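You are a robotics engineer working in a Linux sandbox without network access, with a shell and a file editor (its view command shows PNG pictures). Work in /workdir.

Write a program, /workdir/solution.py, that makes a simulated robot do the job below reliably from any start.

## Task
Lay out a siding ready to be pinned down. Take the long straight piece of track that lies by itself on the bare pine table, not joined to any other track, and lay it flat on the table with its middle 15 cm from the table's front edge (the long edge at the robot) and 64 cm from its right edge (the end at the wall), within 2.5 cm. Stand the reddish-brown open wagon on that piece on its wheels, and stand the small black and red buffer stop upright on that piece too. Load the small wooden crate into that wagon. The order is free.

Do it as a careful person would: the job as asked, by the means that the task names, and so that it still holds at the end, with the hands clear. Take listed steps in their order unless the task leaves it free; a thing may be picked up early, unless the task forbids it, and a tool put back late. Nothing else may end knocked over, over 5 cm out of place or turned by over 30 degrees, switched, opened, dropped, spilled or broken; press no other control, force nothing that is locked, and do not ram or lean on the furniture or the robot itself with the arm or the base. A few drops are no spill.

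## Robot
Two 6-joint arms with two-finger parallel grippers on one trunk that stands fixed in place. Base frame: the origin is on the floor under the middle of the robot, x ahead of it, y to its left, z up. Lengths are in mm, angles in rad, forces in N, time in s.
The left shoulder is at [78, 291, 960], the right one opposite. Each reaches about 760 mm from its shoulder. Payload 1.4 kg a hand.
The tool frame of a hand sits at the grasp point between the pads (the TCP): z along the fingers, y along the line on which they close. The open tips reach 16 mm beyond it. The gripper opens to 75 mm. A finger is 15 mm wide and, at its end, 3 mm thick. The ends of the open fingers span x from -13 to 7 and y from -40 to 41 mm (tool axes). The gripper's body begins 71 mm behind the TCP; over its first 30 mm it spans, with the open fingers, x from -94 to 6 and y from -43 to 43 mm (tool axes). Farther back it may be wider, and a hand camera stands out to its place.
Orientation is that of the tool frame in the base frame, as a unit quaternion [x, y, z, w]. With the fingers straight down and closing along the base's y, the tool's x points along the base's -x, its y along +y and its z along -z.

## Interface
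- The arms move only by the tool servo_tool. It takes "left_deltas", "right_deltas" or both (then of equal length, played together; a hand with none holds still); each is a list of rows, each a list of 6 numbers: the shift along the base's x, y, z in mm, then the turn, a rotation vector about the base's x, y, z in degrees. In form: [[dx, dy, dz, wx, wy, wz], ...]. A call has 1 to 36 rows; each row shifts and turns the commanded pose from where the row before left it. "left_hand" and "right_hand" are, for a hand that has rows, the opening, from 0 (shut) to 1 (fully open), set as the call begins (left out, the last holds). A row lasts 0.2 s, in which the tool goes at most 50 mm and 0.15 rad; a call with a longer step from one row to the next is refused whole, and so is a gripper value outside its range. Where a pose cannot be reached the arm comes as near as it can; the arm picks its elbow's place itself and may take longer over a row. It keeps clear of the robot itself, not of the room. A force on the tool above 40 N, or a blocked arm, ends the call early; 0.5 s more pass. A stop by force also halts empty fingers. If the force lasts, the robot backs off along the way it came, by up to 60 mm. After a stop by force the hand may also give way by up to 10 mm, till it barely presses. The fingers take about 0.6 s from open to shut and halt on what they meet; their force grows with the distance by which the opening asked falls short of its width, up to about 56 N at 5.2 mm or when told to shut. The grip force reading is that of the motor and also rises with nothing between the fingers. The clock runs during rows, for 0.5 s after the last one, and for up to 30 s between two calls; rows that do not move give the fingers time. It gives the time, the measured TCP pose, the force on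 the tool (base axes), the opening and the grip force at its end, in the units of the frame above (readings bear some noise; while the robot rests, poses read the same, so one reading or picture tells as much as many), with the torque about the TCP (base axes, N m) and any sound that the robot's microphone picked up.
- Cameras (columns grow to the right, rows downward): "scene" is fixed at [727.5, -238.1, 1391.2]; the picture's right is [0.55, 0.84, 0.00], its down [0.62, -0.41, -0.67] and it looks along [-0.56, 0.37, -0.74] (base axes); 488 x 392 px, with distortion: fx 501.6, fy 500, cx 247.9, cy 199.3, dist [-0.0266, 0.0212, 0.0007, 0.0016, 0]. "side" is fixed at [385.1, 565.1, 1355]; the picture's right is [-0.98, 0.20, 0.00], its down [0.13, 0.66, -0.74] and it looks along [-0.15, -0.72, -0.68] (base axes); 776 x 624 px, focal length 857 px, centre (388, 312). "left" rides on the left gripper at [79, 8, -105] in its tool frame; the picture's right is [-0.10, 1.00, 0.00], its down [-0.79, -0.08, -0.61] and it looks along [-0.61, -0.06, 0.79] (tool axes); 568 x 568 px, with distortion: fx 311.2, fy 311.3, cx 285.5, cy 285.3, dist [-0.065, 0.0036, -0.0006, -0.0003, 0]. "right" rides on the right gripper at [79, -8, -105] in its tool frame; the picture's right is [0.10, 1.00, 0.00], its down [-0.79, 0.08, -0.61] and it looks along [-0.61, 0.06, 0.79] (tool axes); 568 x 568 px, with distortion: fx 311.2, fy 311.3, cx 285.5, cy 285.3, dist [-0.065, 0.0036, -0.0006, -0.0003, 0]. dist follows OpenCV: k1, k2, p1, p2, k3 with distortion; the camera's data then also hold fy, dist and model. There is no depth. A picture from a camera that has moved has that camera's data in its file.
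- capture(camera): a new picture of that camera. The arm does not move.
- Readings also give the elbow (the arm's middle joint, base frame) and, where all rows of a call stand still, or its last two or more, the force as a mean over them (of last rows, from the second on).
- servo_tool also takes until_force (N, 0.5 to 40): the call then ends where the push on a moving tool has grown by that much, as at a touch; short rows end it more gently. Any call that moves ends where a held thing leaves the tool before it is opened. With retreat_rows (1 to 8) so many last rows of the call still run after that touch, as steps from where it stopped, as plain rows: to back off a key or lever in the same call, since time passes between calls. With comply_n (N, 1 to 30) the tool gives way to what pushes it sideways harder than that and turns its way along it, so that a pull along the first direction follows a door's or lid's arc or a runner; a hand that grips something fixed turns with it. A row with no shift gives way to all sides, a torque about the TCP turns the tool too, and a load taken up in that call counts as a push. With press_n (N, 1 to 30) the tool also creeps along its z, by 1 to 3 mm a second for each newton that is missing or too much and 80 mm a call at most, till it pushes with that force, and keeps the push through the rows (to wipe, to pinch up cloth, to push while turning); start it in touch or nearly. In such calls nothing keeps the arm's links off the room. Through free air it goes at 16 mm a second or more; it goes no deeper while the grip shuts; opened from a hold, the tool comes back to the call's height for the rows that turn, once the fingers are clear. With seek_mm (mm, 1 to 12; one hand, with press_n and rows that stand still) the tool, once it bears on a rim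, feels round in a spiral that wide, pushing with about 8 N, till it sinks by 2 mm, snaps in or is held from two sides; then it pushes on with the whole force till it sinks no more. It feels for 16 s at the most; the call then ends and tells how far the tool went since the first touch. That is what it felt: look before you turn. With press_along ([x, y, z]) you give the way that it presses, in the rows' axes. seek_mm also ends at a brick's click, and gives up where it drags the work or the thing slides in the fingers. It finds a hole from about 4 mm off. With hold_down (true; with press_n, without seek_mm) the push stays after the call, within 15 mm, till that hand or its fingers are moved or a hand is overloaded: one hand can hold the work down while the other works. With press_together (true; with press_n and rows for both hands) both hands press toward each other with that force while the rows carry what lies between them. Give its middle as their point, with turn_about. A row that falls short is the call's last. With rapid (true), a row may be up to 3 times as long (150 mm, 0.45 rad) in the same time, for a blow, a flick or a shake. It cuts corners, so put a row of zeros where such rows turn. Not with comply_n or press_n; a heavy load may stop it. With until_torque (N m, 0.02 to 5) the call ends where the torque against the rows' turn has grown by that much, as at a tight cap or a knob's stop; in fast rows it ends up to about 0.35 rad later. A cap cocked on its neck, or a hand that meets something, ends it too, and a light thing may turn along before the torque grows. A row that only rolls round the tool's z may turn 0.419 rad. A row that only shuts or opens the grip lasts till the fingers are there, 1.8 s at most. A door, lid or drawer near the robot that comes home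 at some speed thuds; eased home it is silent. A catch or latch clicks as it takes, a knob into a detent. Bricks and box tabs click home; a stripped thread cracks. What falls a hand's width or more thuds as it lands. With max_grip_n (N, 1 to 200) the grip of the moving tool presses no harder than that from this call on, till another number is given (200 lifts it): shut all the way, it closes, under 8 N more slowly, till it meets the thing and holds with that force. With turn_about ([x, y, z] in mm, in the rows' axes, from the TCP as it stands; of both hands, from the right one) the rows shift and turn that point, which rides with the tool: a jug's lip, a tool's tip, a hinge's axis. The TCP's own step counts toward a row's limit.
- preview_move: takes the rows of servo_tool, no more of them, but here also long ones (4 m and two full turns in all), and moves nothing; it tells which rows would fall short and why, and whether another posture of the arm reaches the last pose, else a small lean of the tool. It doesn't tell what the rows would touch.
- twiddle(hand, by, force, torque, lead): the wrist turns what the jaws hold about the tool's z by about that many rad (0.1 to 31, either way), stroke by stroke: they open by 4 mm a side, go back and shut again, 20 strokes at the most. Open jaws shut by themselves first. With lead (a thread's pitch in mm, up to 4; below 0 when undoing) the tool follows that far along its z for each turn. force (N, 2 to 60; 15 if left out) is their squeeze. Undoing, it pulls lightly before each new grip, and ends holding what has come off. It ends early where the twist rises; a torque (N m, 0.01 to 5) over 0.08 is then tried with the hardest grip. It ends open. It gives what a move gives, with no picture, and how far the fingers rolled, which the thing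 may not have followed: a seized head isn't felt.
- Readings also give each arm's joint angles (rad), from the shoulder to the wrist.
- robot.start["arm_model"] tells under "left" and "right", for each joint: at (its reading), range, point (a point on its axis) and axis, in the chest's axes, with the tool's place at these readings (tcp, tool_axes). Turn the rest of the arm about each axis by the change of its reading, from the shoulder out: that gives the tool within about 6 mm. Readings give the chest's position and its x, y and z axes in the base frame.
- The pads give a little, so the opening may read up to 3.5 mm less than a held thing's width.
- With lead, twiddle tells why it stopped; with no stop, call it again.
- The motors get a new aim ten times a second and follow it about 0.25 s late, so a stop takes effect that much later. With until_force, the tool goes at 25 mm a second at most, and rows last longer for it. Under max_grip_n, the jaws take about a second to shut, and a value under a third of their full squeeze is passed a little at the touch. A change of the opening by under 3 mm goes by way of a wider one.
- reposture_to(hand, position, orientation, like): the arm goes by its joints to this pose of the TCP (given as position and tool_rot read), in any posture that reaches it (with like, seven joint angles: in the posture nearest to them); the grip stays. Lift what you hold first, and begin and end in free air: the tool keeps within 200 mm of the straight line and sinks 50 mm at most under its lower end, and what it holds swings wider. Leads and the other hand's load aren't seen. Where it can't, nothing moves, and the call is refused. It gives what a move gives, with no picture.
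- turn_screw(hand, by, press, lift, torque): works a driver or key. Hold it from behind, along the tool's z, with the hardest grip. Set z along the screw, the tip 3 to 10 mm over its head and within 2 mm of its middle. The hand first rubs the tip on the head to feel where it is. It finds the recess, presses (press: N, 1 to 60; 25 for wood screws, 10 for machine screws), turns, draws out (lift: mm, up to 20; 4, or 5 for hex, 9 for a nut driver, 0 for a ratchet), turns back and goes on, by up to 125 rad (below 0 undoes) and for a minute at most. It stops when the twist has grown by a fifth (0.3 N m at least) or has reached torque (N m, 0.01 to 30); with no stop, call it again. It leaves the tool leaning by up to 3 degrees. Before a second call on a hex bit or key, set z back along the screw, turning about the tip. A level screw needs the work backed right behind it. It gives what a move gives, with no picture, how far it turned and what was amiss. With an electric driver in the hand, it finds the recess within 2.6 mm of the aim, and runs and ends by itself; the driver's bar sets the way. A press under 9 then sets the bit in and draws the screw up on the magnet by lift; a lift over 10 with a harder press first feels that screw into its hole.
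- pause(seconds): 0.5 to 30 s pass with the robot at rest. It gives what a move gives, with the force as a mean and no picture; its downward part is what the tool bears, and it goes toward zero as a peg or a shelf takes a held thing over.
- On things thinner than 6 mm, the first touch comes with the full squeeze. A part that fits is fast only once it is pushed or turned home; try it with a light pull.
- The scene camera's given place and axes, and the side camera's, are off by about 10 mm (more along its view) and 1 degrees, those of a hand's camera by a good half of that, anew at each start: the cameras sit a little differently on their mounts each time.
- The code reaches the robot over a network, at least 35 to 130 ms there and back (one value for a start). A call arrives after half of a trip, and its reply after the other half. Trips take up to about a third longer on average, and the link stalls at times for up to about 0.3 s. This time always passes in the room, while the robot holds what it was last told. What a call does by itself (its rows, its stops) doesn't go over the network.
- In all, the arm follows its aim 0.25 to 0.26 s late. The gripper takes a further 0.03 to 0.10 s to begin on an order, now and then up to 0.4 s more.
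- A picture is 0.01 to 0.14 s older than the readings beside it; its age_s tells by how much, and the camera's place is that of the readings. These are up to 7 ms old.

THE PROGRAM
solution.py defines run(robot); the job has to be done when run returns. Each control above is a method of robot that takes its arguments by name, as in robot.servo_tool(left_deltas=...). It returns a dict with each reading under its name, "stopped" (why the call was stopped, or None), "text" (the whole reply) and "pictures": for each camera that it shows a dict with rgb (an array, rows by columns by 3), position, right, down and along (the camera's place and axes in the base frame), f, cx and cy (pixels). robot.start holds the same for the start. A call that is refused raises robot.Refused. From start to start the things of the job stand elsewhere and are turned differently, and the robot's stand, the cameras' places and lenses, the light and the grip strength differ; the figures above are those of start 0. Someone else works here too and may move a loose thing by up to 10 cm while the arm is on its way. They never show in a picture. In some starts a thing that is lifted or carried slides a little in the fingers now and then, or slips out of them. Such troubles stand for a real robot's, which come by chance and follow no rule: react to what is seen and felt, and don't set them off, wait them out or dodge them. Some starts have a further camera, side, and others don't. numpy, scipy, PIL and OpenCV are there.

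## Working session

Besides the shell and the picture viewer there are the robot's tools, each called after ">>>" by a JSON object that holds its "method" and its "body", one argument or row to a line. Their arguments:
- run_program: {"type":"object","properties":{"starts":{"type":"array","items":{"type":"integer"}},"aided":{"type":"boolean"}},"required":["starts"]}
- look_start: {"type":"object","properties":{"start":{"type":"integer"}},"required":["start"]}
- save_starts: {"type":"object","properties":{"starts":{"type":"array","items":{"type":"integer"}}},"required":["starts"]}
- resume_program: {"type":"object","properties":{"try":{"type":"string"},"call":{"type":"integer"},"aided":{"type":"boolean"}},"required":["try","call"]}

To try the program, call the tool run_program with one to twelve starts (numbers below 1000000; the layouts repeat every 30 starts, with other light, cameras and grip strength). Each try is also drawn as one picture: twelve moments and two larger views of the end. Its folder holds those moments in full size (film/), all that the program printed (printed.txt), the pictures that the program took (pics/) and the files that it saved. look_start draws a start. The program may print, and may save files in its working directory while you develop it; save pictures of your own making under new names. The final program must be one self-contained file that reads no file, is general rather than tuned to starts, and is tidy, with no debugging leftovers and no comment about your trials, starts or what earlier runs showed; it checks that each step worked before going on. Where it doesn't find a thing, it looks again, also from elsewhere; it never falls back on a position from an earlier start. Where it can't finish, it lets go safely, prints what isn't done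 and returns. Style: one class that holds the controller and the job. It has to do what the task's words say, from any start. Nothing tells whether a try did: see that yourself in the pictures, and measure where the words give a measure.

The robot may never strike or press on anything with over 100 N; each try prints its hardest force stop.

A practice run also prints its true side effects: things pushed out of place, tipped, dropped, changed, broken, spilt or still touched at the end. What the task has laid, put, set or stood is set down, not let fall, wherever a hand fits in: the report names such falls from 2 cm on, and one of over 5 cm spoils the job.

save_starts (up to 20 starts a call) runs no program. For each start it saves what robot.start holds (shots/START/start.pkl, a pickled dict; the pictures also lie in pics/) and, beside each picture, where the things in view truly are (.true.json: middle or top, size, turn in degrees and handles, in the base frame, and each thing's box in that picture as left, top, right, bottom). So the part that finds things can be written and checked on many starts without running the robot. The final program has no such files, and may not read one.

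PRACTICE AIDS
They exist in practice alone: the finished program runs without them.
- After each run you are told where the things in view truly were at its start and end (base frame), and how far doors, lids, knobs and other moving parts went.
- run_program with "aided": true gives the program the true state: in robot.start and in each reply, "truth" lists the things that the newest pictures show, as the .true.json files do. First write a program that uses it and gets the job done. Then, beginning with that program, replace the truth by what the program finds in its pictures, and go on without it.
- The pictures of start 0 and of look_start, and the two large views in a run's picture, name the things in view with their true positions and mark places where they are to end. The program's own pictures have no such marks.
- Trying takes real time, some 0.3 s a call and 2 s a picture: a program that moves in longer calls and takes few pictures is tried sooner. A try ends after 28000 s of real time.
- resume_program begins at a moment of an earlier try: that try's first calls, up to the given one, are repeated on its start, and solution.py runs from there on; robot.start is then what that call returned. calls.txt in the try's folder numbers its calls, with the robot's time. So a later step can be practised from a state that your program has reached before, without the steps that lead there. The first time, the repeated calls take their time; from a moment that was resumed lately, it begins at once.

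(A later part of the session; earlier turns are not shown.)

```bash
cd /workdir; ls dev runs | head -80; cat dev/mk.sh; cat dev/dbg.py
```

```text
dev:
base.py
cls.py
core0.py
dbg.py
e1.py
e2.py
e2c.py
e3.py
fing.py
fr.py
kin.py
loc.pkl
loc.py
loc2.py
mk.sh
mont.py
sol.py
t1.py
t2.py
t3.py
t4.py
t5.py
t6.py
tv.py
util.py
views.pkl
zoom.py
zoom2.py

runs:
003_start0
004_start1
004_start12
004_start17
004_start2
004_start24
004_start26
004_start27
004_start5
005_start0
#!/bin/sh
cd /workdir/dev
if [ "$1" = clean ]; then cp sol.py ../solution.py; else cat sol.py dbg.py > ../solution.py; fi
python3 -m py_compile ../solution.py

# ================= debugging wrapper =================
import pickle, time, traceback
_NAME={'long straight track':'track','open wagon':'wagon','buffer stop':'stop','model crate':'crate'}
def _overlay(S,view,rgb):
    im=rgb.copy(); im[view.hidden>0]=im[view.hidden>0]//8*7
    S.aim_view(view)
    def seg(T,a,b,col):
        P=carry(T,a+np.linspace(0,1,60)[:,None]*(b-a)); P=P[P[:,2]>25]
        if len(P)>1: cv2.polylines(im,[np.int32(np.clip(project(view,P),-2e3,2e3)*16)],False,col,1,cv2.LINE_AA,4)
    for body in S.marks+list(S.things):
        if not body.known: continue
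        T=S.to_camera(view,body); col=(0,255,255) if body in S.marks else (0,255,0) if body in view.seen else (255,0,255) if body.held else (255,255,255)
        for a,b,k in body.lines: seg(T,a,b,col)
        if body is not S.track:
            for c,k in body.parts:
                if carry(T,c)[:,2].min()>10:
                    for i,j in outline(view,T,c): seg(T,c[i],c[j],col)
    return im
class _Rec:
    def __init__(s,r): s.r=r; s.start=r.start; s.Refused=r.Refused; s.calls=[]; s.truth={}; s.clock=0; s.note(r.start)
    def note(s,rep):
        s.clock=rep.get('clock',s.clock) or s.clock; s.fresh={}
        for t in rep.get('truth') or []:
            if t['name'] in _NAME and not (t['name'][0]=='l' and t['centre'][1]>330): s.truth[_NAME[t['name']]]=s.fresh[_NAME[t['name']]]=t
    def __getattr__(s,n):
        def f(**kw):
            rep=getattr(s.r,n)(**kw); s.note(rep); s.last=rep
            for p in (rep.get('pictures') or {}).values(): s.rgb=p['rgb']
            s.calls.append((n,kw,{k:({c:{a:b for a,b in p.items() if a!='rgb'} for c,p in v.items()} if k=='pictures' and v else v) for k,v in rep.items() if k!='text'}))
            return rep
        return f
class _Dbg(Siding):
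    L=[]
    def say(s,*a): s.L.append('%3d %5.0fs '%(len(s.robot.calls),s.robot.clock)+' '.join(map(str,a)))
    def f(s,a): return ' '.join('%.1f'%x for x in a)
    def take(s,arm,picture=None):
        v=super().take(arm,picture); v.rgb=picture['rgb'] if picture else s.robot.rgb; v.no=len(s.robot.calls); return v
    def dump(s,v): cv2.imwrite('ov_%03d.jpg'%v.no,_overlay(s,v,v.rgb)[...,::-1])
    def chart(s,views):
        r=super().chart(views)
        for v in views: s.dump(v)
        s.say('chart',r,'table',s.f(s.table),'seam/board/end/right',s.f([s.seam.pose[1],s.board.pose[1],s.board.pose[0],s.right_edge.pose[0]]),[t.name[:2] for t in s.things if t.known],'off',s.f(s.left.offset),'|',s.f(s.right.offset)); return r
    def look(s,arm):
        v=super().look(arm); s.dump(v); h=s.hand(arm); o=''
        for t in v.seen: o+=' %s(%s)'%(t.name[:2],s.f(t.pose[[0,1,5]]))
        if arm.load: o+=' HELD(%s)'%s.f(arm.load.pose-arm.load.grasped)+' at(%s)'%s.f(s.where(arm.load))
        s.say('  look',arm.name[0],'tip',s.f(h[:3,3]),o,''.join(b.name[0]+str(c) for b,c in v.support),'T',s.tr(arm.load.name if arm.load else None)); return v
    def tr(s,only=None):
        T=s.robot.truth; o=''
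        if 'track' not in T: return ''
        k=T['track']; F=np.linalg.inv(shift(*k['centre'][:2],750)@turn(2,wrap(k['yaw']+45,180)-45))
        for n,t in s.robot.fresh.items():
            if only and (n[:2]==only[:2] or n=='stop' and only[0]=='b'):
                c=carry(F,np.array([t['centre']]))[0]; o+='%s rel %s yaw %.0f tilt %s'%(n,s.f(c),wrap(t['yaw']-k['yaw'],180),t['tilt'])
        return o
    def settle(s,arm,goal,tolerance,pace=8.0):
        n=len(s.robot.calls); super().settle(arm,goal,tolerance,pace); s.say('    settle x%d'%(len(s.robot.calls)-n),s.f(difference(goal,s.hand(arm))))
    def grasp(s,thing,plan):
        p=pose_of(plan.hold); s.say('grasp',thing.name,plan.arm.name,'cost %.1f'%plan.cost,'hold',s.f(p),'gap',plan.gap,'to',plan.place.on and plan.place.on.name,s.f(plan.place.pose))
        super().grasp(thing,plan); s.say('  held gap',plan.arm.gap,s.f(thing.pose))
    def release(s,arm,bearer=None):
        s.say('  release at',s.f(s.where(arm.load)),'F',s.robot.last.get(arm.name+'_wrist_force')); super().release(arm,bearer)
    def transfer(s,thing,aside=False):
        s.say('TRANSFER',thing.name,'aside' if aside else '')
        try: super().transfer(thing,aside)
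        except Trouble as e: s.say('TROUBLE',e); raise
        s.say('DONE',thing.name,'placed',thing.placed,'rel',s.f(relative(thing,s.track)),'goal',s.f(s.goal),'T',s.tr(thing.name))
    def look_over(s,w): s.say('look_over',[t.name for t in w]); super().look_over(w)
def run(robot):
    R=_Rec(robot); S=_Dbg(R); t=time.process_time()
    try: S.run()
    except Exception: print(traceback.format_exc()[-900:])
    finally:
        open('log.txt','w').write('\n'.join(S.L)+'\n'); pickle.dump((robot.start,R.calls),open('calls.pkl','wb'))
        print('calls',len(R.calls),'pics',sum(c[0]=='capture' for c in R.calls),'clock',R.clock,'cpu %.0f'%(time.process_time()-t))
```

```bash
cd /workdir; sed -n 1,420p dev/sol.py
```

```text
"""Lay out a siding: track to its place, wagon and buffer stop on it, crate into the wagon.

Lengths are in mm, angles in degrees. Two frames are used throughout:
  table frame: x along the front edge to the right, y from that edge inward, z up from the top;
  hand frame: origin between the fingertips, x the way the camera looks, y along the closing
  line, z up the fingers.
The joint readings are some degrees off, so each picture of a hand camera is first fitted to the
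straight lines of the table. That tells where the hand truly is; the things are then measured in
the same picture.
"""
import cv2
import numpy as np
from scipy.spatial.transform import Rotation

GOAL_FROM_FRONT, GOAL_FROM_RIGHT = 150.0, 640.0
TABLE_HEIGHT, BOARD_HEIGHT = 750.0, 10.0
RAIL_HEIGHT, HALF_GAUGE, BED_HEIGHT = 5.2, 8.75, 17.0
TRACK_END = 167.0
BED_SIZE = np.array([32.0, 13.0])
FULL_GAP, HOVER = 75.0, 55.0
PARKING = dict(left=(230, 430, 985, 20), right=(230, -430, 985, -20))
JOINTS = [0, 1, 3, 4, 5, 6]
JOINT_PLAY = np.array([0.1, 0.5, 0.3, 0.25, 0.25, 0.22])
HAND_IN_TOOL = np.array([[-1.0, 0, 0, -1], [0, 1, 0, 0], [0, 0, -1, 16], [0, 0, 0, 1]])
FINGER_TIP = np.array([[-5.7, -0.2, 0.2], [-6.1, 2.3, 0.2], [5.5, -0.15, -0.2], [5.5, 1.6, 0],
                       [-6, 7, 25.9], [-6.2, 0, 26.3], [26.2, 0.35, 22.3]])
FINGER_ROOT = np.array([[-6, 7, 26], [-6, 0, 26], [26, 0, 22], [-6.5, 25, 63], [-6.5, 25, 78],
                        [-6.5, 0, 78], [65, 0, 56]])
EDGE_CONTRAST = dict(red=0.08, grey=0.07, tan=0.07, dark=0.06, solid=0.06, seam=0.04, rail=0.03)
ON_TABLE = np.array([1.0, 1, 0, 0, 0, 1])


class Trouble(Exception):
    """A step did not work."""


class Record:
    """Named values."""

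    def __init__(self, **values):
        self.__dict__.update(values)


# ---------------------------------------------------------------- geometry

def turn(axis, degrees):
    """The 4x4 rotation about coordinate axis 0, 1 or 2."""
    i, j = (axis + 1) % 3, (axis + 2) % 3
    matrix = np.eye(4)
    matrix[i, i] = matrix[j, j] = np.cos(np.radians(degrees))
    matrix[j, i] = np.sin(np.radians(degrees))
    matrix[i, j] = -matrix[j, i]
    return matrix


def shift(x=0.0, y=0.0, z=0.0):
    matrix = np.eye(4)
    matrix[:3, 3] = x, y, z
    return matrix


def frame(pose):
    """The 4x4 frame of a pose (x, y, z, roll, pitch, yaw)."""
    return shift(*pose[:3]) @ turn(1, pose[4]) @ turn(0, pose[3]) @ turn(2, pose[5])


def pose_of(matrix):
    yaw, roll, pitch = Rotation.from_matrix(matrix[:3, :3]).as_euler("zxy", degrees=True)
    return np.r_[matrix[:3, 3], roll, pitch, yaw]


def hand_frame(x, y, z, heading=0.0, lean=0.0):
    """A hand with its tips at x, y, z that looks along the heading and leans back from it."""
    return shift(x, y, z) @ turn(2, heading) @ turn(1, -lean)


def carry(matrix, points):
    return points @ np.swapaxes(matrix[..., :3, :3], -1, -2) + matrix[..., None, :3, 3]


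def difference(a, b):
    """The shift and the rotation vector that lead from frames b to frames a."""
    spin = Rotation.from_matrix(a[..., :3, :3] @ np.swapaxes(b[..., :3, :3], -1, -2))
    return np.concatenate([a[..., :3, 3] - b[..., :3, 3], spin.as_rotvec(degrees=True)], -1)


def box(x0, x1, y0, y1, z0, z1):
    return np.array([[x, y, z] for x in (x0, x1) for y in (y0, y1) for z in (z0, z1)], float)


def wrap(angle, period=360.0):
    return (angle + period / 2) % period - period / 2


def ramp(value, zero, one):
    return np.clip((value - zero) / (one - zero), 0, 1)


def finger(points, gap, side):
    return (points + [0, gap / 2, 0]) * [1, side, 1]


def adjust(blocks, residuals, scale):
    """Robust Gauss-Newton in place. A block is (values, their prior means, their prior spreads)."""
    free = [(values, i, np.broadcast_to(mean, values.shape)[i], spread[i])
            for values, mean, spread in blocks for i in np.flatnonzero(spread)]
    for _ in range(3):
        error, slopes = residuals(), []
        for values, i, _, spread in free:
            values[i] += 1e-3 * spread
            slopes.append((residuals() - error) / 1e-3)
            values[i] -= 1e-3 * spread
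        slopes = np.array(slopes)
        weighted = slopes * 0.25 / (1 + (error / scale) ** 2)
        pull = [(values[i] - mean) / spread for values, i, mean, spread in free]
        steps = np.linalg.solve(weighted @ slopes.T + np.eye(len(free)), weighted @ error + pull)
        for (values, i, _, spread), step in zip(free, steps):
            values[i] -= step * spread


# ---------------------------------------------------------------- kinematics

def make_arm(start, name):
    model, chest = start["arm_model"][name], np.array(start["chest position"], float)
    axes = np.array(model["axis"])[JOINTS]
    axes /= np.linalg.norm(axes, axis=1)[:, None]
    points = np.array(model["point"])[JOINTS] + chest
    twists = np.zeros((6, 4, 4))
    twists[:, :3, :3] = np.cross(np.eye(3), axes[:, None])
    twists[:, :3, 3] = np.cross(points, axes)
    tool = shift(*(model["tcp"] + chest))
    tool[:3, :3] = Rotation.from_matrix(np.array(model["tool_axes"]).T).as_matrix()
    picture = start["pictures"][name]
    camera = shift(*picture["position"])
    camera[:3, :3] = Rotation.from_matrix(
        np.array([picture[axis] for axis in ("right", "down", "along")]).T).as_matrix()
    return Record(name=name, axes=axes, points=points, twists=twists, rest=tool @ HAND_IN_TOOL,
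                  home=np.degrees(model["at"])[JOINTS], limits=np.degrees(model["range"])[JOINTS],
                  mount=np.linalg.inv(read_hand(start, name)) @ camera, mount_error=np.zeros(6),
                  offset=np.zeros(6), slack=np.zeros(6), side=np.zeros(6), looked_from=None,
                  joints=None, gap=FULL_GAP, load=None, parked=False)


def read_hand(reply, name):
    tool = shift(*reply[name + "_position"])
    tool[:3, :3] = Rotation.from_quat(reply[name + "_tool_rot"]).as_matrix()
    return tool @ HAND_IN_TOOL


def forward(arm, joints):
    """The hand's frames (base frame) for rows of joint angles, and the frames of the links."""
    angle = np.radians(joints - arm.home)[..., None, None]
    steps = np.eye(4) + np.sin(angle) * arm.twists + (1 - np.cos(angle)) * (arm.twists @ arm.twists)
    for i in range(1, 6):
        steps[..., i, :, :] = steps[..., i - 1, :, :] @ steps[..., i, :, :]
    return steps[..., 5, :, :] @ arm.rest, steps


def inverse(arm, goals, seed, rounds=25):
    """Joint angles for a stack of hand frames (base frame), and by how much they miss them."""
    joints = np.broadcast_to(seed, (len(goals), 6)).copy()
    weight = np.array([1, 1, 1, 3.5, 3.5, 3.5])
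    for _ in range(rounds):
        hands, links = forward(arm, joints)
        error = difference(goals, hands) * weight
        axes = np.einsum("njab,jb->nja", links[..., :3, :3], arm.axes)
        points = np.einsum("njab,jb->nja", links[..., :3, :3], arm.points) + links[..., :3, 3]
        slopes = np.dstack([np.radians(np.cross(axes, hands[:, None, :3, 3] - points)), axes])
        slopes *= weight
        step = np.linalg.solve(slopes @ slopes.transpose(0, 2, 1) + 0.03 * np.eye(6),
                               slopes @ error[..., None])[..., 0]
        step /= np.maximum(1, np.abs(step).max(1) / 20)[:, None]
        joints = np.clip(joints + step, arm.limits[:, 0], arm.limits[:, 1])
        joints[:, 2] = np.maximum(joints[:, 2], 17)
    return joints, np.linalg.norm(error, axis=1)


# ---------------------------------------------------------------- pictures

def project(view, points):
    """Pixels of points given in the camera's frame."""
    depth = np.maximum(points[..., 2], 1.0)
    x, y = points[..., 0] / depth, points[..., 1] / depth
    r2 = np.minimum(x * x + y * y, 3.0)
    k1, k2, p1, p2, k3 = view.dist
    gain, near = 1 + r2 * (k1 + r2 * (k2 + r2 * k3)), r2 < 3
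    return np.stack([x * gain + near * (2 * p1 * x * y + p2 * (r2 + 2 * x * x)),
                     y * gain + near * (2 * p2 * x * y + p1 * (r2 + 2 * y * y))],
                    -1) * view.focal + view.centre


def sample(image, pixels, outside=0.0):
    """The image at a two-dimensional array of pixels."""
    return cv2.remap(image, np.clip(pixels, -1e4, 1e4).astype(np.float32), None, cv2.INTER_LINEAR,
                     borderMode=cv2.BORDER_CONSTANT, borderValue=outside)


def fill(image, points, value=1):
    hull = cv2.convexHull(np.rint(np.clip(points, -5e3, 5e3) * 16).astype(np.int32))
    cv2.fillConvexPoly(image, hull, value, shift=4)


def grow(mask, radius):
    return cv2.dilate(mask, cv2.getStructuringElement(cv2.MORPH_ELLIPSE, (2 * radius + 1,) * 2))


def colour_maps(rgb):
    """Maps to find edges in and maps of colour classes, all relative to the pine in the picture."""
    smooth = cv2.GaussianBlur(rgb.astype(np.float32), (0, 0), 0.7) + 5
    red, grey = np.log(smooth[..., 0] / smooth[..., 1]), np.log(smooth[..., 2] / smooth[..., 1])
    pine = (grey < min(-0.55, np.percentile(grey, 5) + 0.4)) & (red > 0.05) & (smooth[..., 0] > 45)
    if pine.sum() < 500:
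        raise Trouble("the table is not in the picture")
    red, grey = red - np.median(red[pine]), grey - np.median(grey[pine])
    light = smooth / np.median(smooth[..., 0][pine])
    tan, level = grey + 2.5 * red, light[..., 0]
    edges = dict(red=red, grey=grey, tan=tan, dark=-level, seam=-np.log(smooth[..., 1]),
                 rail=np.ascontiguousarray(light[..., 2]),
                 solid=cv2.morphologyEx(-level, cv2.MORPH_CLOSE, np.ones((9, 9))))
    glare = np.clip(cv2.morphologyEx(cv2.blur(tan, (9, 9)), cv2.MORPH_OPEN, np.ones((71, 71))), -0.1, 0.2)
    stripes = 1 - level / cv2.morphologyEx(level, cv2.MORPH_CLOSE, np.ones((13, 13)))
    bare = ramp(np.maximum(tan, grey) - glare, 0.32, 0.12)
    classes = dict(red=ramp(tan, 0.9, 1.3) * ramp(red, 0.1, 0.25),
                   dark=ramp(grey, 0.3, 0.55) * ramp(level, 0.6, 0.4) * ramp(red, 0.2, 0.05),
                   tan=ramp(tan - glare, 0.1, 0.28) * ramp(tan, 1.3, 1.0) * ramp(red, -0.2, -0.1)
                   * ramp(level, 0.12, 0.2),
                   pine=bare, sleepers=np.maximum(1 - bare, ramp(stripes, 0.1, 0.3)))
    return edges, classes


def probe(view, to_camera, a, b, kind, radius, hidden):
    """Look for the edge a-b up to radius pixels beside its expected place.

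    A step has its high side on the right of a-b, seen from the camera. Gives the points of a-b
    that were found, their pixels and the normals there, or None.
    """
    points = a + np.linspace(0, 1, 400)[:, None] * (b - a)
    seen = carry(to_camera, points)
    pixels = project(view, seen)
    inside = (seen[:, 2] > 20) & (pixels > 4).all(1) & (pixels < view.size - 5).all(1)
    points, pixels = points[inside], pixels[inside]
    if len(points) < 3:
        return None
    along = np.gradient(pixels, axis=0)
    pace = np.linalg.norm(along, axis=1) + 1e-9
    length = np.cumsum(pace)
    if length[-1] < 2.5:
        return None
    inset = min(2, length[-1] / 3)
    stations = np.linspace(inset, length[-1] - inset, max(3, int(length[-1] / 3)))
    chosen = np.searchsorted(length, stations)
    points, pixels, along = points[chosen], pixels[chosen], (along / pace[:, None])[chosen]
    normal = along[:, ::-1] * [1, -1]
    offsets = np.arange(-radius - 3, radius + 3.01, 0.5)
    grid = pixels[:, None] + normal[:, None] * offsets[:, None]
    profile = sum(sample(view.edges[kind], grid + along[:, None] * k, np.nan) for k in (-1, 0, 1)) / 3
    if kind in ("seam", "rail"):
        response = profile[:, 6:-6] - (profile[:, :-12] + profile[:, 12:]) / 2
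        strength = profile[:, 6:-6] - np.maximum(profile[:, :-12], profile[:, 12:])
    else:
        response = strength = profile[:, 4:-8] - profile[:, 8:-4]
    offsets, rows = offsets[6:-6], np.arange(len(points))
    blind = np.isnan(response) | (sample(hidden, grid[:, 6:-6]) > 0)
    response, strength = np.where(blind, 0, response), np.where(blind, 0, strength)
    middle = np.zeros(len(rows))
    if radius > 3:
        ends, share = np.arange(0, len(offsets), 2), np.linspace(0, 1, len(rows))
        paths = np.rint(ends[:, None, None] * (1 - share) + ends[:, None] * share).astype(int)
        paths = paths.reshape(-1, len(rows))
        votes = cv2.blur(ramp(strength, 0, 3 * EDGE_CONTRAST[kind]).astype(np.float32), (3, 1))
        far = (offsets[paths[:, 0]] ** 2 + offsets[paths[:, -1]] ** 2) / radius ** 2
        middle = offsets[paths[(votes[rows, paths].sum(1) * (1 - 0.1 * far)).argmax()]]
    away = np.abs(offsets - middle[:, None]) / 3
    peak = np.clip((response * np.exp(-away ** 2 / 2) * (away <= 1)).argmax(1), 1, len(offsets) - 2)
    for _ in range(2):
        uphill = np.argmax([response[rows, peak + k] for k in (-1, 0, 1)], axis=0) - 1
        peak = np.clip(peak + uphill, 1, len(offsets) - 2)
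    before, top, after = (response[rows, peak + k] for k in (-1, 0, 1))
    good = ((strength[rows, peak] > EDGE_CONTRAST[kind]) & (top >= np.maximum(before, after))
            & ~blind[rows, peak - 1] & ~blind[rows, peak + 1])
    if good.sum() < max(2, 0.35 * (~blind[rows, peak]).sum()):
        return None
    found = offsets[peak] + 0.25 * (after - before) / np.maximum(2 * top - before - after, 1e-6)
    return points[good], (pixels + normal * found[:, None])[good], normal[good]


def outline(view, to_camera, corners):
    """The edges of a convex part that bound it in the picture, as pairs of corner numbers."""
    pixels = project(view, carry(to_camera, corners))
    hull = cv2.convexHull(pixels.astype(np.float32), returnPoints=False)[:, 0]
    return list(zip(hull, np.roll(hull, -1)))


# ---------------------------------------------------------------- the things

def make_body(name, lines=(), parts=(), **more):
    """Lines are (from, to, kind of edge); parts are (corners of a convex piece, its colour)."""
    lines = [(np.array(a, float), np.array(b, float), kind) for a, b, kind in lines]
    return Record(name=name, lines=lines, parts=parts, pose=np.zeros(6), held=False, known=False,
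                  placed=False, **more)


def make_things():
    """Each has its origin under its middle. A grip is (x, tip height, heading, width, cost)."""
    rails = [((-160, y, RAIL_HEIGHT), (160, y, RAIL_HEIGHT), "rail") for y in (-HALF_GAUGE, HALF_GAUGE)]
    ends = [((k * TRACK_END, k * 13, 1), (k * TRACK_END, -k * 13, 1), "solid") for k in (-1, 1)]
    track = make_body(
        "track", rails + ends, [(box(-TRACK_END, TRACK_END, -15, 15, 0, 2), "sleepers")], size=(172.5, 15, RAIL_HEIGHT),
        period=180, force=30,
        grips=[(x, 0, heading, 30, abs(x) / 8) for x in (-25, 0, 25) for heading in (0, 180)])
    wagon = make_body(
        "wagon", (), [(box(-34.7, 34.7, -15.4, 15.4, 14.4, 27.1), "red")], size=(41, 16.5, 28),
        period=180, force=15,
        grips=[(x, 12, heading, 33, abs(x) / 5) for x in (-14, 0, 14) for heading in (0, 180)])
    stand = np.r_[box(-12.6, 13.9, -11.9, 11.9, 0, 3), [[-10.7, -10, 16], [-10.7, 10, 16]]]
    stop = make_body(
        "buffer stop", (), [(stand, "dark"), (box(-14, -10.7, -14.7, 14.7, 12.3, 16.4), "red")],
        size=(14, 15, 17), period=360, force=12,
        grips=[(-12.4, 8.5, heading, 30, 0) for heading in (0, 180)])
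    crate = make_body(
        "crate", (), [(box(-8.8, 8.8, -8.8, 8.8, 0, 16.3), "tan")], size=(9, 9, 16), period=90, force=12,
        grips=[(0, 8.5, heading, 18, 0) for heading in (0, 90, 180, 270)])
    return track, wagon, stop, crate


def footprint(thing):
    """Points all over the underside of a thing, in its own frame."""
    xs, ys = (np.linspace(-half, half, 2 + int(half / 4)) for half in thing.size[:2])
    return np.array([[x, y, 0] for x in xs for y in ys])


def finger_points(gap):
    """Points over the lower parts of the fingers, and the corners of camera and gripper."""
    points = [[x, y, z] for z, front, thick in ((0, 6, 2.5), (10, 15, 4.2), (22, 26, 6.5), (38, 45, 13))
              for x in np.linspace(-6, front, 2 + front // 10) for y in (0, thick * (x < 7))]
    return np.concatenate([finger(np.array(points), gap, side) for side in (-1, 1)]
                          + [box(-105, 93, -40, 40, 87, 87)])


def distance(points, thing, hollow=False):
    """How far points are from the box of a thing, below zero inside; the wagon may be hollow."""
    local = carry(np.linalg.inv(frame(thing.pose)), points)
    beyond = np.concatenate([np.abs(local[..., :2]), local[..., 2:]], -1) - thing.size
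    apart = np.linalg.norm(np.maximum(beyond, 0), axis=-1) + np.minimum(beyond.max(-1), 0)
    if hollow and thing.name == "wagon":
        to_wall = (BED_SIZE - np.abs(local[..., :2])).min(-1)
        apart = np.maximum(apart, np.minimum(to_wall, local[..., 2] - BED_HEIGHT))
    return apart


def relative(thing, other):
    """The pose of a thing in the frame of another."""
    return pose_of(np.linalg.inv(frame(other.pose)) @ frame(thing.pose))


class Siding:
    """The controller and the job."""

    def __init__(self, robot):
        self.robot = robot
        self.arms = self.left, self.right = [make_arm(robot.start, side) for side in ("left", "right")]
        self.things = self.track, self.wagon, self.stop, self.crate = make_things()
        self.table, self.goal = np.array([0.0, 0.0]), None
        self.front = make_body("front edge", [((-500, 0, 0), (900, 0, 0), "grey")])
        self.seam = make_body("plank seam", [((-500, 0, 0), (900, 0, 0), "seam")])
        self.board = make_body("board edge", [((-8, 0, 0), (-900, 0, 0), "grey")])
        self.board_end = make_body("board end", [((0, 300, 0), (0, 8, 0), "grey")])
        self.right_edge = make_body("right edge", [((0, 10, 0), (0, 400, 0), "grey")])
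        self.marks = [self.front, self.seam, self.board, self.board_end, self.right_edge]
        self.read(robot.start)

    # ------------------------------------------------------------ where the hands are

    def read(self, reply):
        for arm in self.arms:
            rough = np.degrees(reply[arm.name + "_joint angles"])[JOINTS]
            arm.joints = inverse(arm, read_hand(reply, arm.name)[None], rough, 4)[0][0]
            arm.gap = reply[arm.name + "_finger_gap"]

    def table_frame(self):
        """The table in the base frame, from its turn and the distance of its front edge."""
        return turn(2, self.table[0]) @ shift(0, self.table[1], TABLE_HEIGHT)

    def hand(self, arm, view=None):
        """The hand's true frame on the table, now or when a picture was taken."""
        state = view or arm
        joints = state.joints + arm.offset + state.slack
        return np.linalg.inv(self.table_frame()) @ forward(arm, joints)[0]

    def aim_view(self, view):
        view.from_hand = np.linalg.inv(view.arm.mount) @ frame(view.arm.mount_error)
        view.from_table = view.from_hand @ np.linalg.inv(self.hand(view.arm, view))
        view.eye = np.linalg.inv(view.from_table)[:3, 3]

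    @staticmethod
    def to_camera(view, body):
        return (view.from_hand if body.held else view.from_table) @ frame(body.pose)

    # ------------------------------------------------------------ fitting pictures

    def take(self, arm, picture=None):
        picture = picture or self.robot.capture(camera=arm.name)["pictures"][arm.name]
        edges, classes = colour_maps(picture["rgb"])
        view = Record(arm=arm, joints=arm.joints, slack=arm.slack.copy(), gap=arm.gap, edges=edges,
                      classes=classes, size=np.array(picture["rgb"].shape[1::-1]), seen=[],
                      focal=np.array([picture["f"], picture.get("fy", picture["f"])]),
                      centre=np.array([picture["cx"], picture["cy"]]),
                      dist=picture.get("dist", [0.0] * 5))
        self.mask_hand(view)
        return view

    def mask_hand(self, view):
        """Mark what the gripper and its load hide."""
        self.aim_view(view)
        mask = np.zeros(view.size[::-1], np.uint8)
        rim = project(view, carry(view.from_hand, np.array([[-8, -70, 78], [-8, 70, 78]])))
        fill(mask, np.r_[rim, rim + [0, 1000]])
        for side in (-1, 1):
            for piece in (FINGER_TIP, FINGER_ROOT):
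                fill(mask, project(view, carry(view.from_hand, finger(piece, view.gap, side))))
```

```bash
cd /workdir; sed -n 420,800p dev/sol.py
```

```text
                fill(mask, project(view, carry(view.from_hand, finger(piece, view.gap, side))))
        view.gripper = grow(mask, 4)
        if view.arm.load:
            self.paint(view, mask, view.arm.load, 3)
        view.hidden = grow(mask, 4)

    def paint(self, view, mask, thing, margin):
        """Fill in the box of a thing, cut into slices since the lens bends long edges."""
        length, width, height = np.add(thing.size, margin)
        cuts = np.linspace(-length, length, 2 + int(length / 30))
        for x0, x1 in zip(cuts, cuts[1:]):
            corners = carry(self.to_camera(view, thing), box(x0, x1, -width, width, 0, height))
            if corners[:, 2].min() > 10:
                fill(mask, project(view, corners))

    def measure(self, view, bodies, radius):
        """The edges of these bodies in a picture, as (view, body, points, pixels, normals)."""
        self.aim_view(view)
        result = []
        for body in bodies:
            if body is self.front and view.eye[1] < 3:
                continue
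            to_camera, edges = self.to_camera(view, body), list(body.lines)
            if not edges:
                edges = [(corners[i], corners[j], kind) for corners, kind in body.parts
                         for i, j in outline(view, to_camera, corners)]
            hidden = np.zeros_like(view.hidden)
            if not body.held:
                hidden |= view.hidden
                for thing in self.things:
                    above = thing.size[2] + thing.pose[2] > body.pose[2] + 6
                    covers = body in self.marks or (body is self.track and above)
                    if thing.known and not thing.held and covers:
                        self.paint(view, hidden, thing, 4)
            found = [probe(view, to_camera, a, b, kind, radius,
                           view.gripper if body.held and body in self.things and kind != "red" else hidden)
                     for a, b, kind in edges]
            found = [edge for edge in found if edge and len(edge[0]) > 10 * (body in self.marks)]
            if found:
                result.append((view, body, *map(np.concatenate, zip(*found))))
        return result

    def fit(self, work, blocks, radii):
        """Adjust the blocks till the bodies lie on their edges. Work is a list of (view, bodies)."""
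        def residuals():
            for view, _ in work:
                self.aim_view(view)
            return np.concatenate([np.zeros(0)] + [
                ((project(view, carry(self.to_camera(view, body), points)) - pixels) * normals).sum(1)
                for view, body, points, pixels, normals in edges])

        for radius in radii:
            edges = [edge for view, bodies in work for edge in self.measure(view, bodies, radius)]
            adjust(blocks, residuals, max(0.5, radius / 5))
        errors = np.split(np.abs(residuals()), np.cumsum([len(edge[2]) for edge in edges]))
        return [(edge[1], int((error < 1).sum())) for edge, error in zip(edges, errors)]

    def calibrate(self, arm, views):
        """Find how the camera sits on its mount from the fingertips in its pictures."""
        view, tips = views[0], []
        for side in (-1, 1):
            corners = finger(FINGER_TIP, view.gap, side)
            lines = [(corners[i], corners[j], "dark")
                     for i, j in outline(view, view.from_hand, corners) if min(i, j) < 4]
            tips.append(make_body("finger", lines))
            tips[-1].held = True
        a, b = (np.array([line[k] for tip in tips for line in tip.lines]) for k in (0, 1))
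        points = np.concatenate([a + share * (b - a) for share in np.linspace(0.05, 0.95, 8)])
        along = np.tile(project(view, carry(view.from_hand, b))
                        - project(view, carry(view.from_hand, a)), (8, 1))
        normal = along[:, ::-1] * [2, -2] / np.linalg.norm(along, axis=1)[:, None]
        shifts = np.mgrid[-13:14, -13:14, -13:14].reshape(3, -1).T
        pixels = project(view, carry(view.from_hand, points + shifts[:, None]))
        dark = sum(np.clip(each.edges["dark"], -0.6, 0) for each in views) / len(views)
        contrast = np.clip(sample(dark, pixels - normal) - sample(dark, pixels + normal), -0.1, 0.25)
        best = shifts[(contrast.mean(1) - 2e-5 * (shifts ** 2).sum(1)).argmax()]
        arm.mount_error[:] = np.r_[best, 0, 0, 0]
        self.fit([(each, tips) for each in views],
                 [(arm.mount_error, 0, np.array([4, 4, 4, 0.5, 0.5, 0.5]))], (3, 2, 2))
        for each in views:
            self.mask_hand(each)

    # ------------------------------------------------------------ finding things

    def top_view(self, view, image, xs, ys, z=0.0):
        """A map of a picture on a level grid of the table, and where the camera sees that grid."""
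        points = np.dstack([*np.meshgrid(xs, ys), np.full((len(ys), len(xs)), z)])
        pixels = project(view, carry(view.from_table, points))
        return sample(image, pixels), sample(view.hidden, pixels, 1) == 0

    def evidence(self, view, thing, xs, ys):
        """For each part of a thing, how much the table looks like it there (-1 to 1, 0 unseen)."""
        maps = []
        for _, kind in thing.parts:
            image, valid = self.top_view(view, view.classes[kind], xs, ys)
            grid = np.dstack([*np.meshgrid(xs, ys), np.zeros(image.shape)])
            if kind == "sleepers":
                image = np.minimum(1.3 * cv2.blur(image, (5, 1)), 1)
            if kind in ("tan", "sleepers"):
                valid &= self.bare(grid, 3)
            if kind == "tan" and self.track.known and not self.track.held:
                image = np.where(distance(grid, self.track) < 3, np.minimum(image, 0.5), image)
            maps.append(((2 * image - 1) * valid).astype(np.float32))
        return maps, valid

    def bare(self, points, margin):
        """Whether points are over the bare table, at least margin from its edge and the board."""
        x, y = points[..., 0], points[..., 1]
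        return (y > margin) & ((y < self.board.pose[1] - margin) | (x > self.board.pose[0] + margin))

    def match(self, view, thing, pose, reach, turns):
        """The best place of a thing within reach of a pose, how sure it is and how much shows."""
        grain = 2.0 if thing is self.track else 1.0
        eye, shapes = view.eye, []
        for angle in turns:
            parts = [carry(frame(pose + [0, 0, 0, 0, 0, angle]), part) for part, _ in thing.parts]
            shapes.append([eye[:2] + (p[:, :2] - eye[:2]) * eye[2] / (eye[2] - p[:, 2:]) for p in parts])
        corners = np.concatenate([part for shape in shapes for part in shape])
        low, room = corners.min(0) - 6 * grain, int(reach / grain)
        size = np.ceil((corners.max(0) - low) / grain).astype(int) + 7
        xs, ys = (low[i] + grain * np.arange(-room, size[i] + room) for i in (0, 1))
        maps, valid = self.evidence(view, thing, xs, ys)
        away = (np.mgrid[-room:room + 1, -room:room + 1] ** 2).sum(0) * grain / max(room, 1) / reach
        best = None
        for angle, shape in zip(turns, shapes):
            labels = np.zeros(size[::-1], np.uint8)
            for number, part in enumerate(shape):
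                fill(labels, (part - low) / grain, number + 1)
            masks = [labels == number + 1 for number in range(len(shape))]
            ring = (grow(labels, 4) > 0) & (labels == 0)
            score = sum(cv2.matchTemplate(
                image, (mask / max(mask.sum(), 1) - 0.5 * ring / ring.sum()).astype(np.float32),
                cv2.TM_CCORR) for image, mask in zip(maps, masks)) - 0.02 * away - 1e-5 * abs(angle)
            if best is None or score.max() > best[0]:
                best = score.max(), angle, np.unravel_index(score.argmax(), score.shape), masks, ring
        _, angle, (row, column), masks, ring = best
        window = np.s_[row:row + size[1], column:column + size[0]]
        valid = valid[window]
        shown = min((mask & valid).sum() / max(mask.sum(), 1) for mask in masks)
        inside = min(image[window][mask].sum() / max((mask & valid).sum(), 1)
                     for image, mask in zip(maps, masks))
        around = max(image[window][ring].sum() / max((ring & valid).sum(), 1) for image in maps)
        step = np.array([column - room, row - room]) * grain * (1 - (pose[2] + thing.size[2] / 2) / eye[2])
        return Record(pose=pose + [*step, 0, 0, 0, angle], sure=(inside - around) / 2, shown=shown)

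    def hunt(self, view, thing):
        """The best match of a thing anywhere on the bare table within the arms' reach."""
        xs, ys = np.arange(-200, self.board.pose[0] + 200, 3.0), np.arange(0, self.board.pose[1] + 30, 3.0)
        maps, _ = self.evidence(view, thing, xs, ys)
        width = {"track": 9, "wagon": 9}.get(thing.name, 5)
        score = cv2.blur(maps[0], (width, width)) - 0.5 * cv2.blur(maps[0], (3 * width, 3 * width))
        if thing is self.stop:
            score = np.minimum(score + 0.5, cv2.dilate(maps[1], np.ones((11, 11)))) - 0.5
        if thing is self.track:
            score = cv2.blur(score, (61, 7))
        hits = []
        for _ in range(4):
            row, column = np.unravel_index(score.argmax(), score.shape)
            if score[row, column] < -0.1:
                break
            cv2.circle(score, (int(column), int(row)), 12, -1.0, -1)
            spot = np.array([xs[column], ys[row]])
            spot += (view.eye[:2] - spot) * thing.size[2] / 2 / view.eye[2]
            pose = np.r_[spot, 0, 0, 0, 0]
            if thing is self.track:
                hit = self.match(view, thing, pose, 130, np.arange(-45, 46, 3))
            else:
                hit = self.match(view, thing, pose, 20, np.arange(0, thing.period, 15))
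            hits.append(self.follow(view, thing, hit.pose))
            if hits[-1].sure > 0.7:
                break
        hits = [hit for hit in hits if hit.shown > 0.55 and self.bare(hit.pose, 5)]
        return max(hits, key=lambda hit: hit.sure, default=None)

    def follow(self, view, thing, pose):
        """The match of a thing near a pose, at the height of what bears it there."""
        pose = pose.copy()
        if thing is self.track:
            return self.match(view, thing, pose, 24, np.arange(-3, 3.1, 0.75))
        on_track = self.track.known and not self.track.held and distance(pose[None, :3], self.track)[0] < 1
        if not self.loaded(thing, pose):
            pose[2] = RAIL_HEIGHT * on_track
        return self.match(view, thing, pose, 14, np.arange(-12, 13, 6 if thing is self.crate else 3))

    def loaded(self, thing, pose):
        return (thing is self.crate and self.wagon.known and not self.wagon.held
                and pose[2] > BED_HEIGHT - 5 and distance(pose[None, :3], self.wagon)[0] < 0)

    def spot(self, view, thing):
        """Look for a thing in a picture, first where it was. Tells whether it was seen."""
        near = self.follow(view, thing, thing.pose) if thing.known else None
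        hit = near if near and near.sure > 0.45 and near.shown > 0.3 else None
        if thing is self.crate and not hit and self.wagon in view.seen:
            bed = self.match(view, thing, self.wagon.pose + [0, 0, BED_HEIGHT, 0, 0, 0], 28, [0, 22, 45, 68])
            hit = bed if bed.sure > 0.45 and bed.shown > 0.5 and self.loaded(thing, bed.pose) else None
        if not hit or hit.sure < 0.6:
            far = self.hunt(view, thing)
            if far and far.sure > (hit.sure + 0.15 if hit else 0.6 if thing.known else 0.5):
                hit = far
        if hit:
            thing.pose[:], thing.known = hit.pose, True
        elif near and near.shown > 0.75:
            thing.known = False
        return bool(hit)

    def look(self, arm):
        """Take a picture; update where the hand, its load and all things in view are."""
        view = self.take(arm)
        same = 0 if arm.looked_from is None else np.exp(-np.abs(arm.joints - arm.looked_from).max() / 20)
        blocks = [(view.slack, same * arm.slack, np.full(6, 0.8 - 0.6 * same)),
                  (arm.offset, arm.offset.copy(), np.full(6, 0.25 * (1 - same)))]
        marks = [mark for mark in self.marks if mark.known]
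        if arm.load:
            slide = (arm.load.pose, arm.load.grasped, np.array([4, 0.7, 3, 1, 5, 1.0]))
            self.fit([(view, [arm.load])], [slide], (14, 6, 3, 3))
            self.mask_hand(view)
        self.fit([(view, marks)], blocks, (36 - 20 * same, 10, 4))
        for thing in self.things:
            if not thing.held and self.spot(view, thing):
                view.seen.append(thing)
        sharp = [thing for thing in view.seen if not self.loaded(thing, thing.pose)]
        blocks += [(thing.pose, thing.pose.copy(), ON_TABLE * [6, 3, 0, 0, 0, 1 if thing is self.track else 6])
                   for thing in sharp]
        view.support = self.fit([(view, marks + sharp)], blocks, (5, 3, 3))
        arm.slack, arm.looked_from = view.slack.copy(), arm.joints
        return view

    # ------------------------------------------------------------ finding the table

    def front_edge_in(self, view):
        """The line behind which the pine begins, as (strength, turn, distance) in the base frame."""
        self.table[:] = 0
        self.aim_view(view)
        xs, ys = np.arange(0, 900, 4.0), np.arange(-600, 600, 4.0)
        pine, valid = self.top_view(view, view.classes["pine"], xs, ys)
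        pine = cv2.GaussianBlur(pine, (0, 0), 1.5)
        valid = grow((~valid).astype(np.uint8), 5) == 0
        points = np.dstack(np.meshgrid(xs, ys))[valid]
        slope = np.dstack(np.gradient(pine)[::-1])[valid]
        lines = []
        for angle in np.arange(-170, -9, 1.0):
            normal = turn(2, angle)[:2, 1]
            bins = ((points @ normal + 1200) / 4).astype(int)
            rise = np.convolve(np.bincount(bins, slope @ normal, 600), [1, 2, 1], "same")
            score = rise - 0.03 * np.cumsum(np.bincount(bins, pine[valid] > 0.8, 600))
            lines.append((score.max(), angle, score.argmax() * 4 - 1198))
        return max(lines)

    def strongest(self, views, kind, axis, xs, ys, sign=1, z=0.0):
        """Where along one table axis the pictures show the clearest straight edge across it."""
        votes = 0
        for view in views:
            image, valid = self.top_view(view, view.edges[kind], xs, ys, z)
            valid = grow((~valid).astype(np.uint8), 4) == 0
            before, after = np.roll(image, 3, 1 - axis), np.roll(image, -3, 1 - axis)
            step = image - np.maximum(before, after) if kind == "seam" else sign * (after - before)
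            votes = votes + (ramp(step, EDGE_CONTRAST[kind], 4 * EDGE_CONTRAST[kind]) * valid).sum(axis)
        votes = np.convolve(votes[4:-4], np.hanning(9) / 4, "same")
        return (xs, ys)[axis][4 + votes.argmax()], votes.max()

    def fit_table(self, views, radii, things=()):
        """Fit the table's lines and the offsets of the joints to all these pictures at once."""
        marks = [mark for mark in self.marks if mark.known]
        blocks = [(self.table, self.table.copy(), np.array([3.0, 30.0]))]
        blocks += [(arm.offset, 0, np.full(6, 2.0)) for arm in self.arms]
        blocks += [(view.slack, 0, np.full(6, 0.5)) for view in views]
        for mark in marks[1:]:
            across = 0 if mark in (self.board_end, self.right_edge) else 1
            blocks.append((mark.pose, mark.pose.copy(), 30 * np.eye(6)[across]))
        blocks += [(thing.pose, thing.pose.copy(), 8 * ON_TABLE) for thing in things]
        support = self.fit([(view, marks + [thing for thing in things if thing in view.seen])
                            for view in views], blocks, radii)
        if self.board_end.known:
            self.board.pose[0], self.board_end.pose[1] = self.board_end.pose[0], self.board.pose[1]
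        return {mark.name: sum(count for body, count in support if body is mark) for mark in marks}

    def chart(self, views):
        """Find the lines of the table one after the other; each sharpens the search for the next."""
        self.front.known = True
        self.fit_table(views, (45, 15))
        near = np.arange(-100, 400, 2.0)
        y, _ = self.strongest(views, "grey", 1, near, np.arange(190, 420, 3.0), 1, BOARD_HEIGHT)
        self.board.pose[:3], self.board.known = (400, y, BOARD_HEIGHT), True
        self.fit_table(views, (35, 12, 5))
        y, votes = self.strongest(views, "seam", 1, near, np.arange(115, self.board.pose[1] - 25, 1.0))
        self.seam.pose[1], self.seam.known = y, votes > 25
        self.fit_table(views, (15, 5, 3))
        behind = np.arange(10, 150, 2.0) + self.board.pose[1]
        x, votes = self.strongest(views, "grey", 0, np.arange(200, 700, 3.0), behind, -1, BOARD_HEIGHT)
        self.board_end.pose[:3], self.board_end.known = (x, self.board.pose[1], BOARD_HEIGHT), votes > 15
        x, votes = self.strongest(views, "grey", 0, np.arange(700, 1300, 4.0), np.arange(10, 400, 3.0))
        self.right_edge.pose[0], self.right_edge.known = x, votes > 15
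        self.fit_table(views, (12, 4))
        for view in views:
            view.seen = [thing for thing in self.things if self.spot(view, thing)]
        support = self.fit_table(views, (12, 8, 4, 3), [self.track, self.wagon, self.stop])
        return min(support.get(mark.name, 0) for mark in (self.front, self.board, self.right_edge)) > 25

    def survey(self):
        """Look the table over with both hands, chart it and find the things."""
        first = [self.take(arm, self.robot.start["pictures"][arm.name]) for arm in self.arms]
        self.table[:] = max(self.front_edge_in(view) for view in first)[1:]
        views = []
        for rise in (0, -35, 25):
            for arm, x, y, heading, lean in ((self.left, 120, 140, 0, 5), (self.left, 290, 140, 0, 10),
                                             (self.right, 470, 120, 0, 18), (self.right, 340, 130, 45, 0)):
                self.travel(arm, hand_frame(x, y, 185 + rise, heading + rise / 3, lean))
                views.append(self.take(arm))
            for arm in self.arms:
                arm.offset[:] = 0
                self.calibrate(arm, [view for view in views if view.arm is arm])
            for body in (*self.marks, *self.things):
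                body.known = False
            lines = [self.front_edge_in(view) for view in views if view.arm is self.left]
            self.table[:] = max(lines)[1:]
            if self.chart(views):
                self.goal = np.array([self.right_edge.pose[0] - GOAL_FROM_RIGHT, GOAL_FROM_FRONT])
                return
        raise Trouble("the edges of the table were not found")

    def look_over(self, wanted):
        """Look from above, from one place after another, till all the wanted things were seen."""
        wanted, points = list(wanted), [(-130, 0, 5), (40, 0, 8), (-270, 0, 0), (90, 70, 5), (-90, 70, 0),
                                        (170, 0, 20), (0, -40, 5), (-200, 40, 0)]
        for x, heading, lean in points:
            hand = hand_frame(self.goal[0] + x, 140, 170, heading, lean)
            costs = [self.effort(arm, hand[None], 0)[0] + arm.parked for arm in self.arms]
            if np.isfinite(min(costs)):
                arm = self.arms[int(np.argmin(costs))]
                self.travel(arm, hand)
                view = self.look(arm)
                wanted = [thing for thing in wanted if thing not in view.seen]
            if not wanted:
                return
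        raise Trouble("not seen anywhere: " + ", ".join(thing.name for thing in wanted))

    # ------------------------------------------------------------ moving

    def servo(self, arm, rows, **options):
        for first in range(0, len(rows), 36):
            reply = self.robot.servo_tool(**{arm.name + "_deltas": rows[first:first + 36].tolist()}, **options)
            self.read(reply)
            if arm.load and arm.gap < arm.load.grips[0][3] - 6:
                self.let_go(arm).known = False
                raise Trouble("the load has slipped out of the fingers")
            if reply["stopped"]:
                arm.side[:] = 0
                raise Trouble(f"the {arm.name} arm was stopped: {reply['stopped']}")

    def open_to(self, arm, gap, **options):
        self.servo(arm, np.zeros((2, 6)), **{arm.name + "_hand": float(min(gap / FULL_GAP, 1))}, **options)

    def route(self, arm, joints, goal, pace):
        """True joint angles, a row's time apart, that lead the hand straight to a goal."""
        goal = (self.table_frame() @ goal)[None]
        start = forward(arm, joints)[0]
        far = np.linalg.norm(difference(goal, start)[0, 3:]) > 30
        end = inverse(arm, goal, joints * [1, 1, 1, 1, 1, not far], 40 if far else 15)[0][0]
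        way = forward(arm, end)[0][:3, 3] - start[:3, 3]
        count = int(np.ceil(max(np.linalg.norm(way) / pace, np.abs(end - joints).max() / 4, 1)))
        share = np.linspace(0, 1, count + 1)[1:, None]
        share -= 0.1 * np.sin(2 * np.pi * share)
        between = joints + share * (end - joints)
        hands = forward(arm, between)[0]
        hands[:, :3, 3] = start[:3, 3] + share * way
        return inverse(arm, hands, between, 6)[0]

    def move(self, arm, *goals, pace=28.0):
        """Go through hand frames in straight lines, leading each joint by its friction."""
        error = arm.offset + arm.slack
        path = [arm.joints + error]
        for goal in goals:
            path.extend(self.route(arm, path[-1], goal, pace))
        commands = [arm.joints + arm.side * JOINT_PLAY]
        for before, after in zip(path, path[1:]):
            arm.side = np.clip(arm.side + (after - before) / 0.08, -1, 1)
            commands.append(after - error + arm.side * JOINT_PLAY)
        tools = forward(arm, np.array(commands))[0] @ np.linalg.inv(HAND_IN_TOOL)
        rows = []
        for row in difference(tools[1:], tools[:-1]):
            parts = 1 + int(max(np.linalg.norm(row[:3]) / 49, np.linalg.norm(row[3:]) / 8.4))
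```

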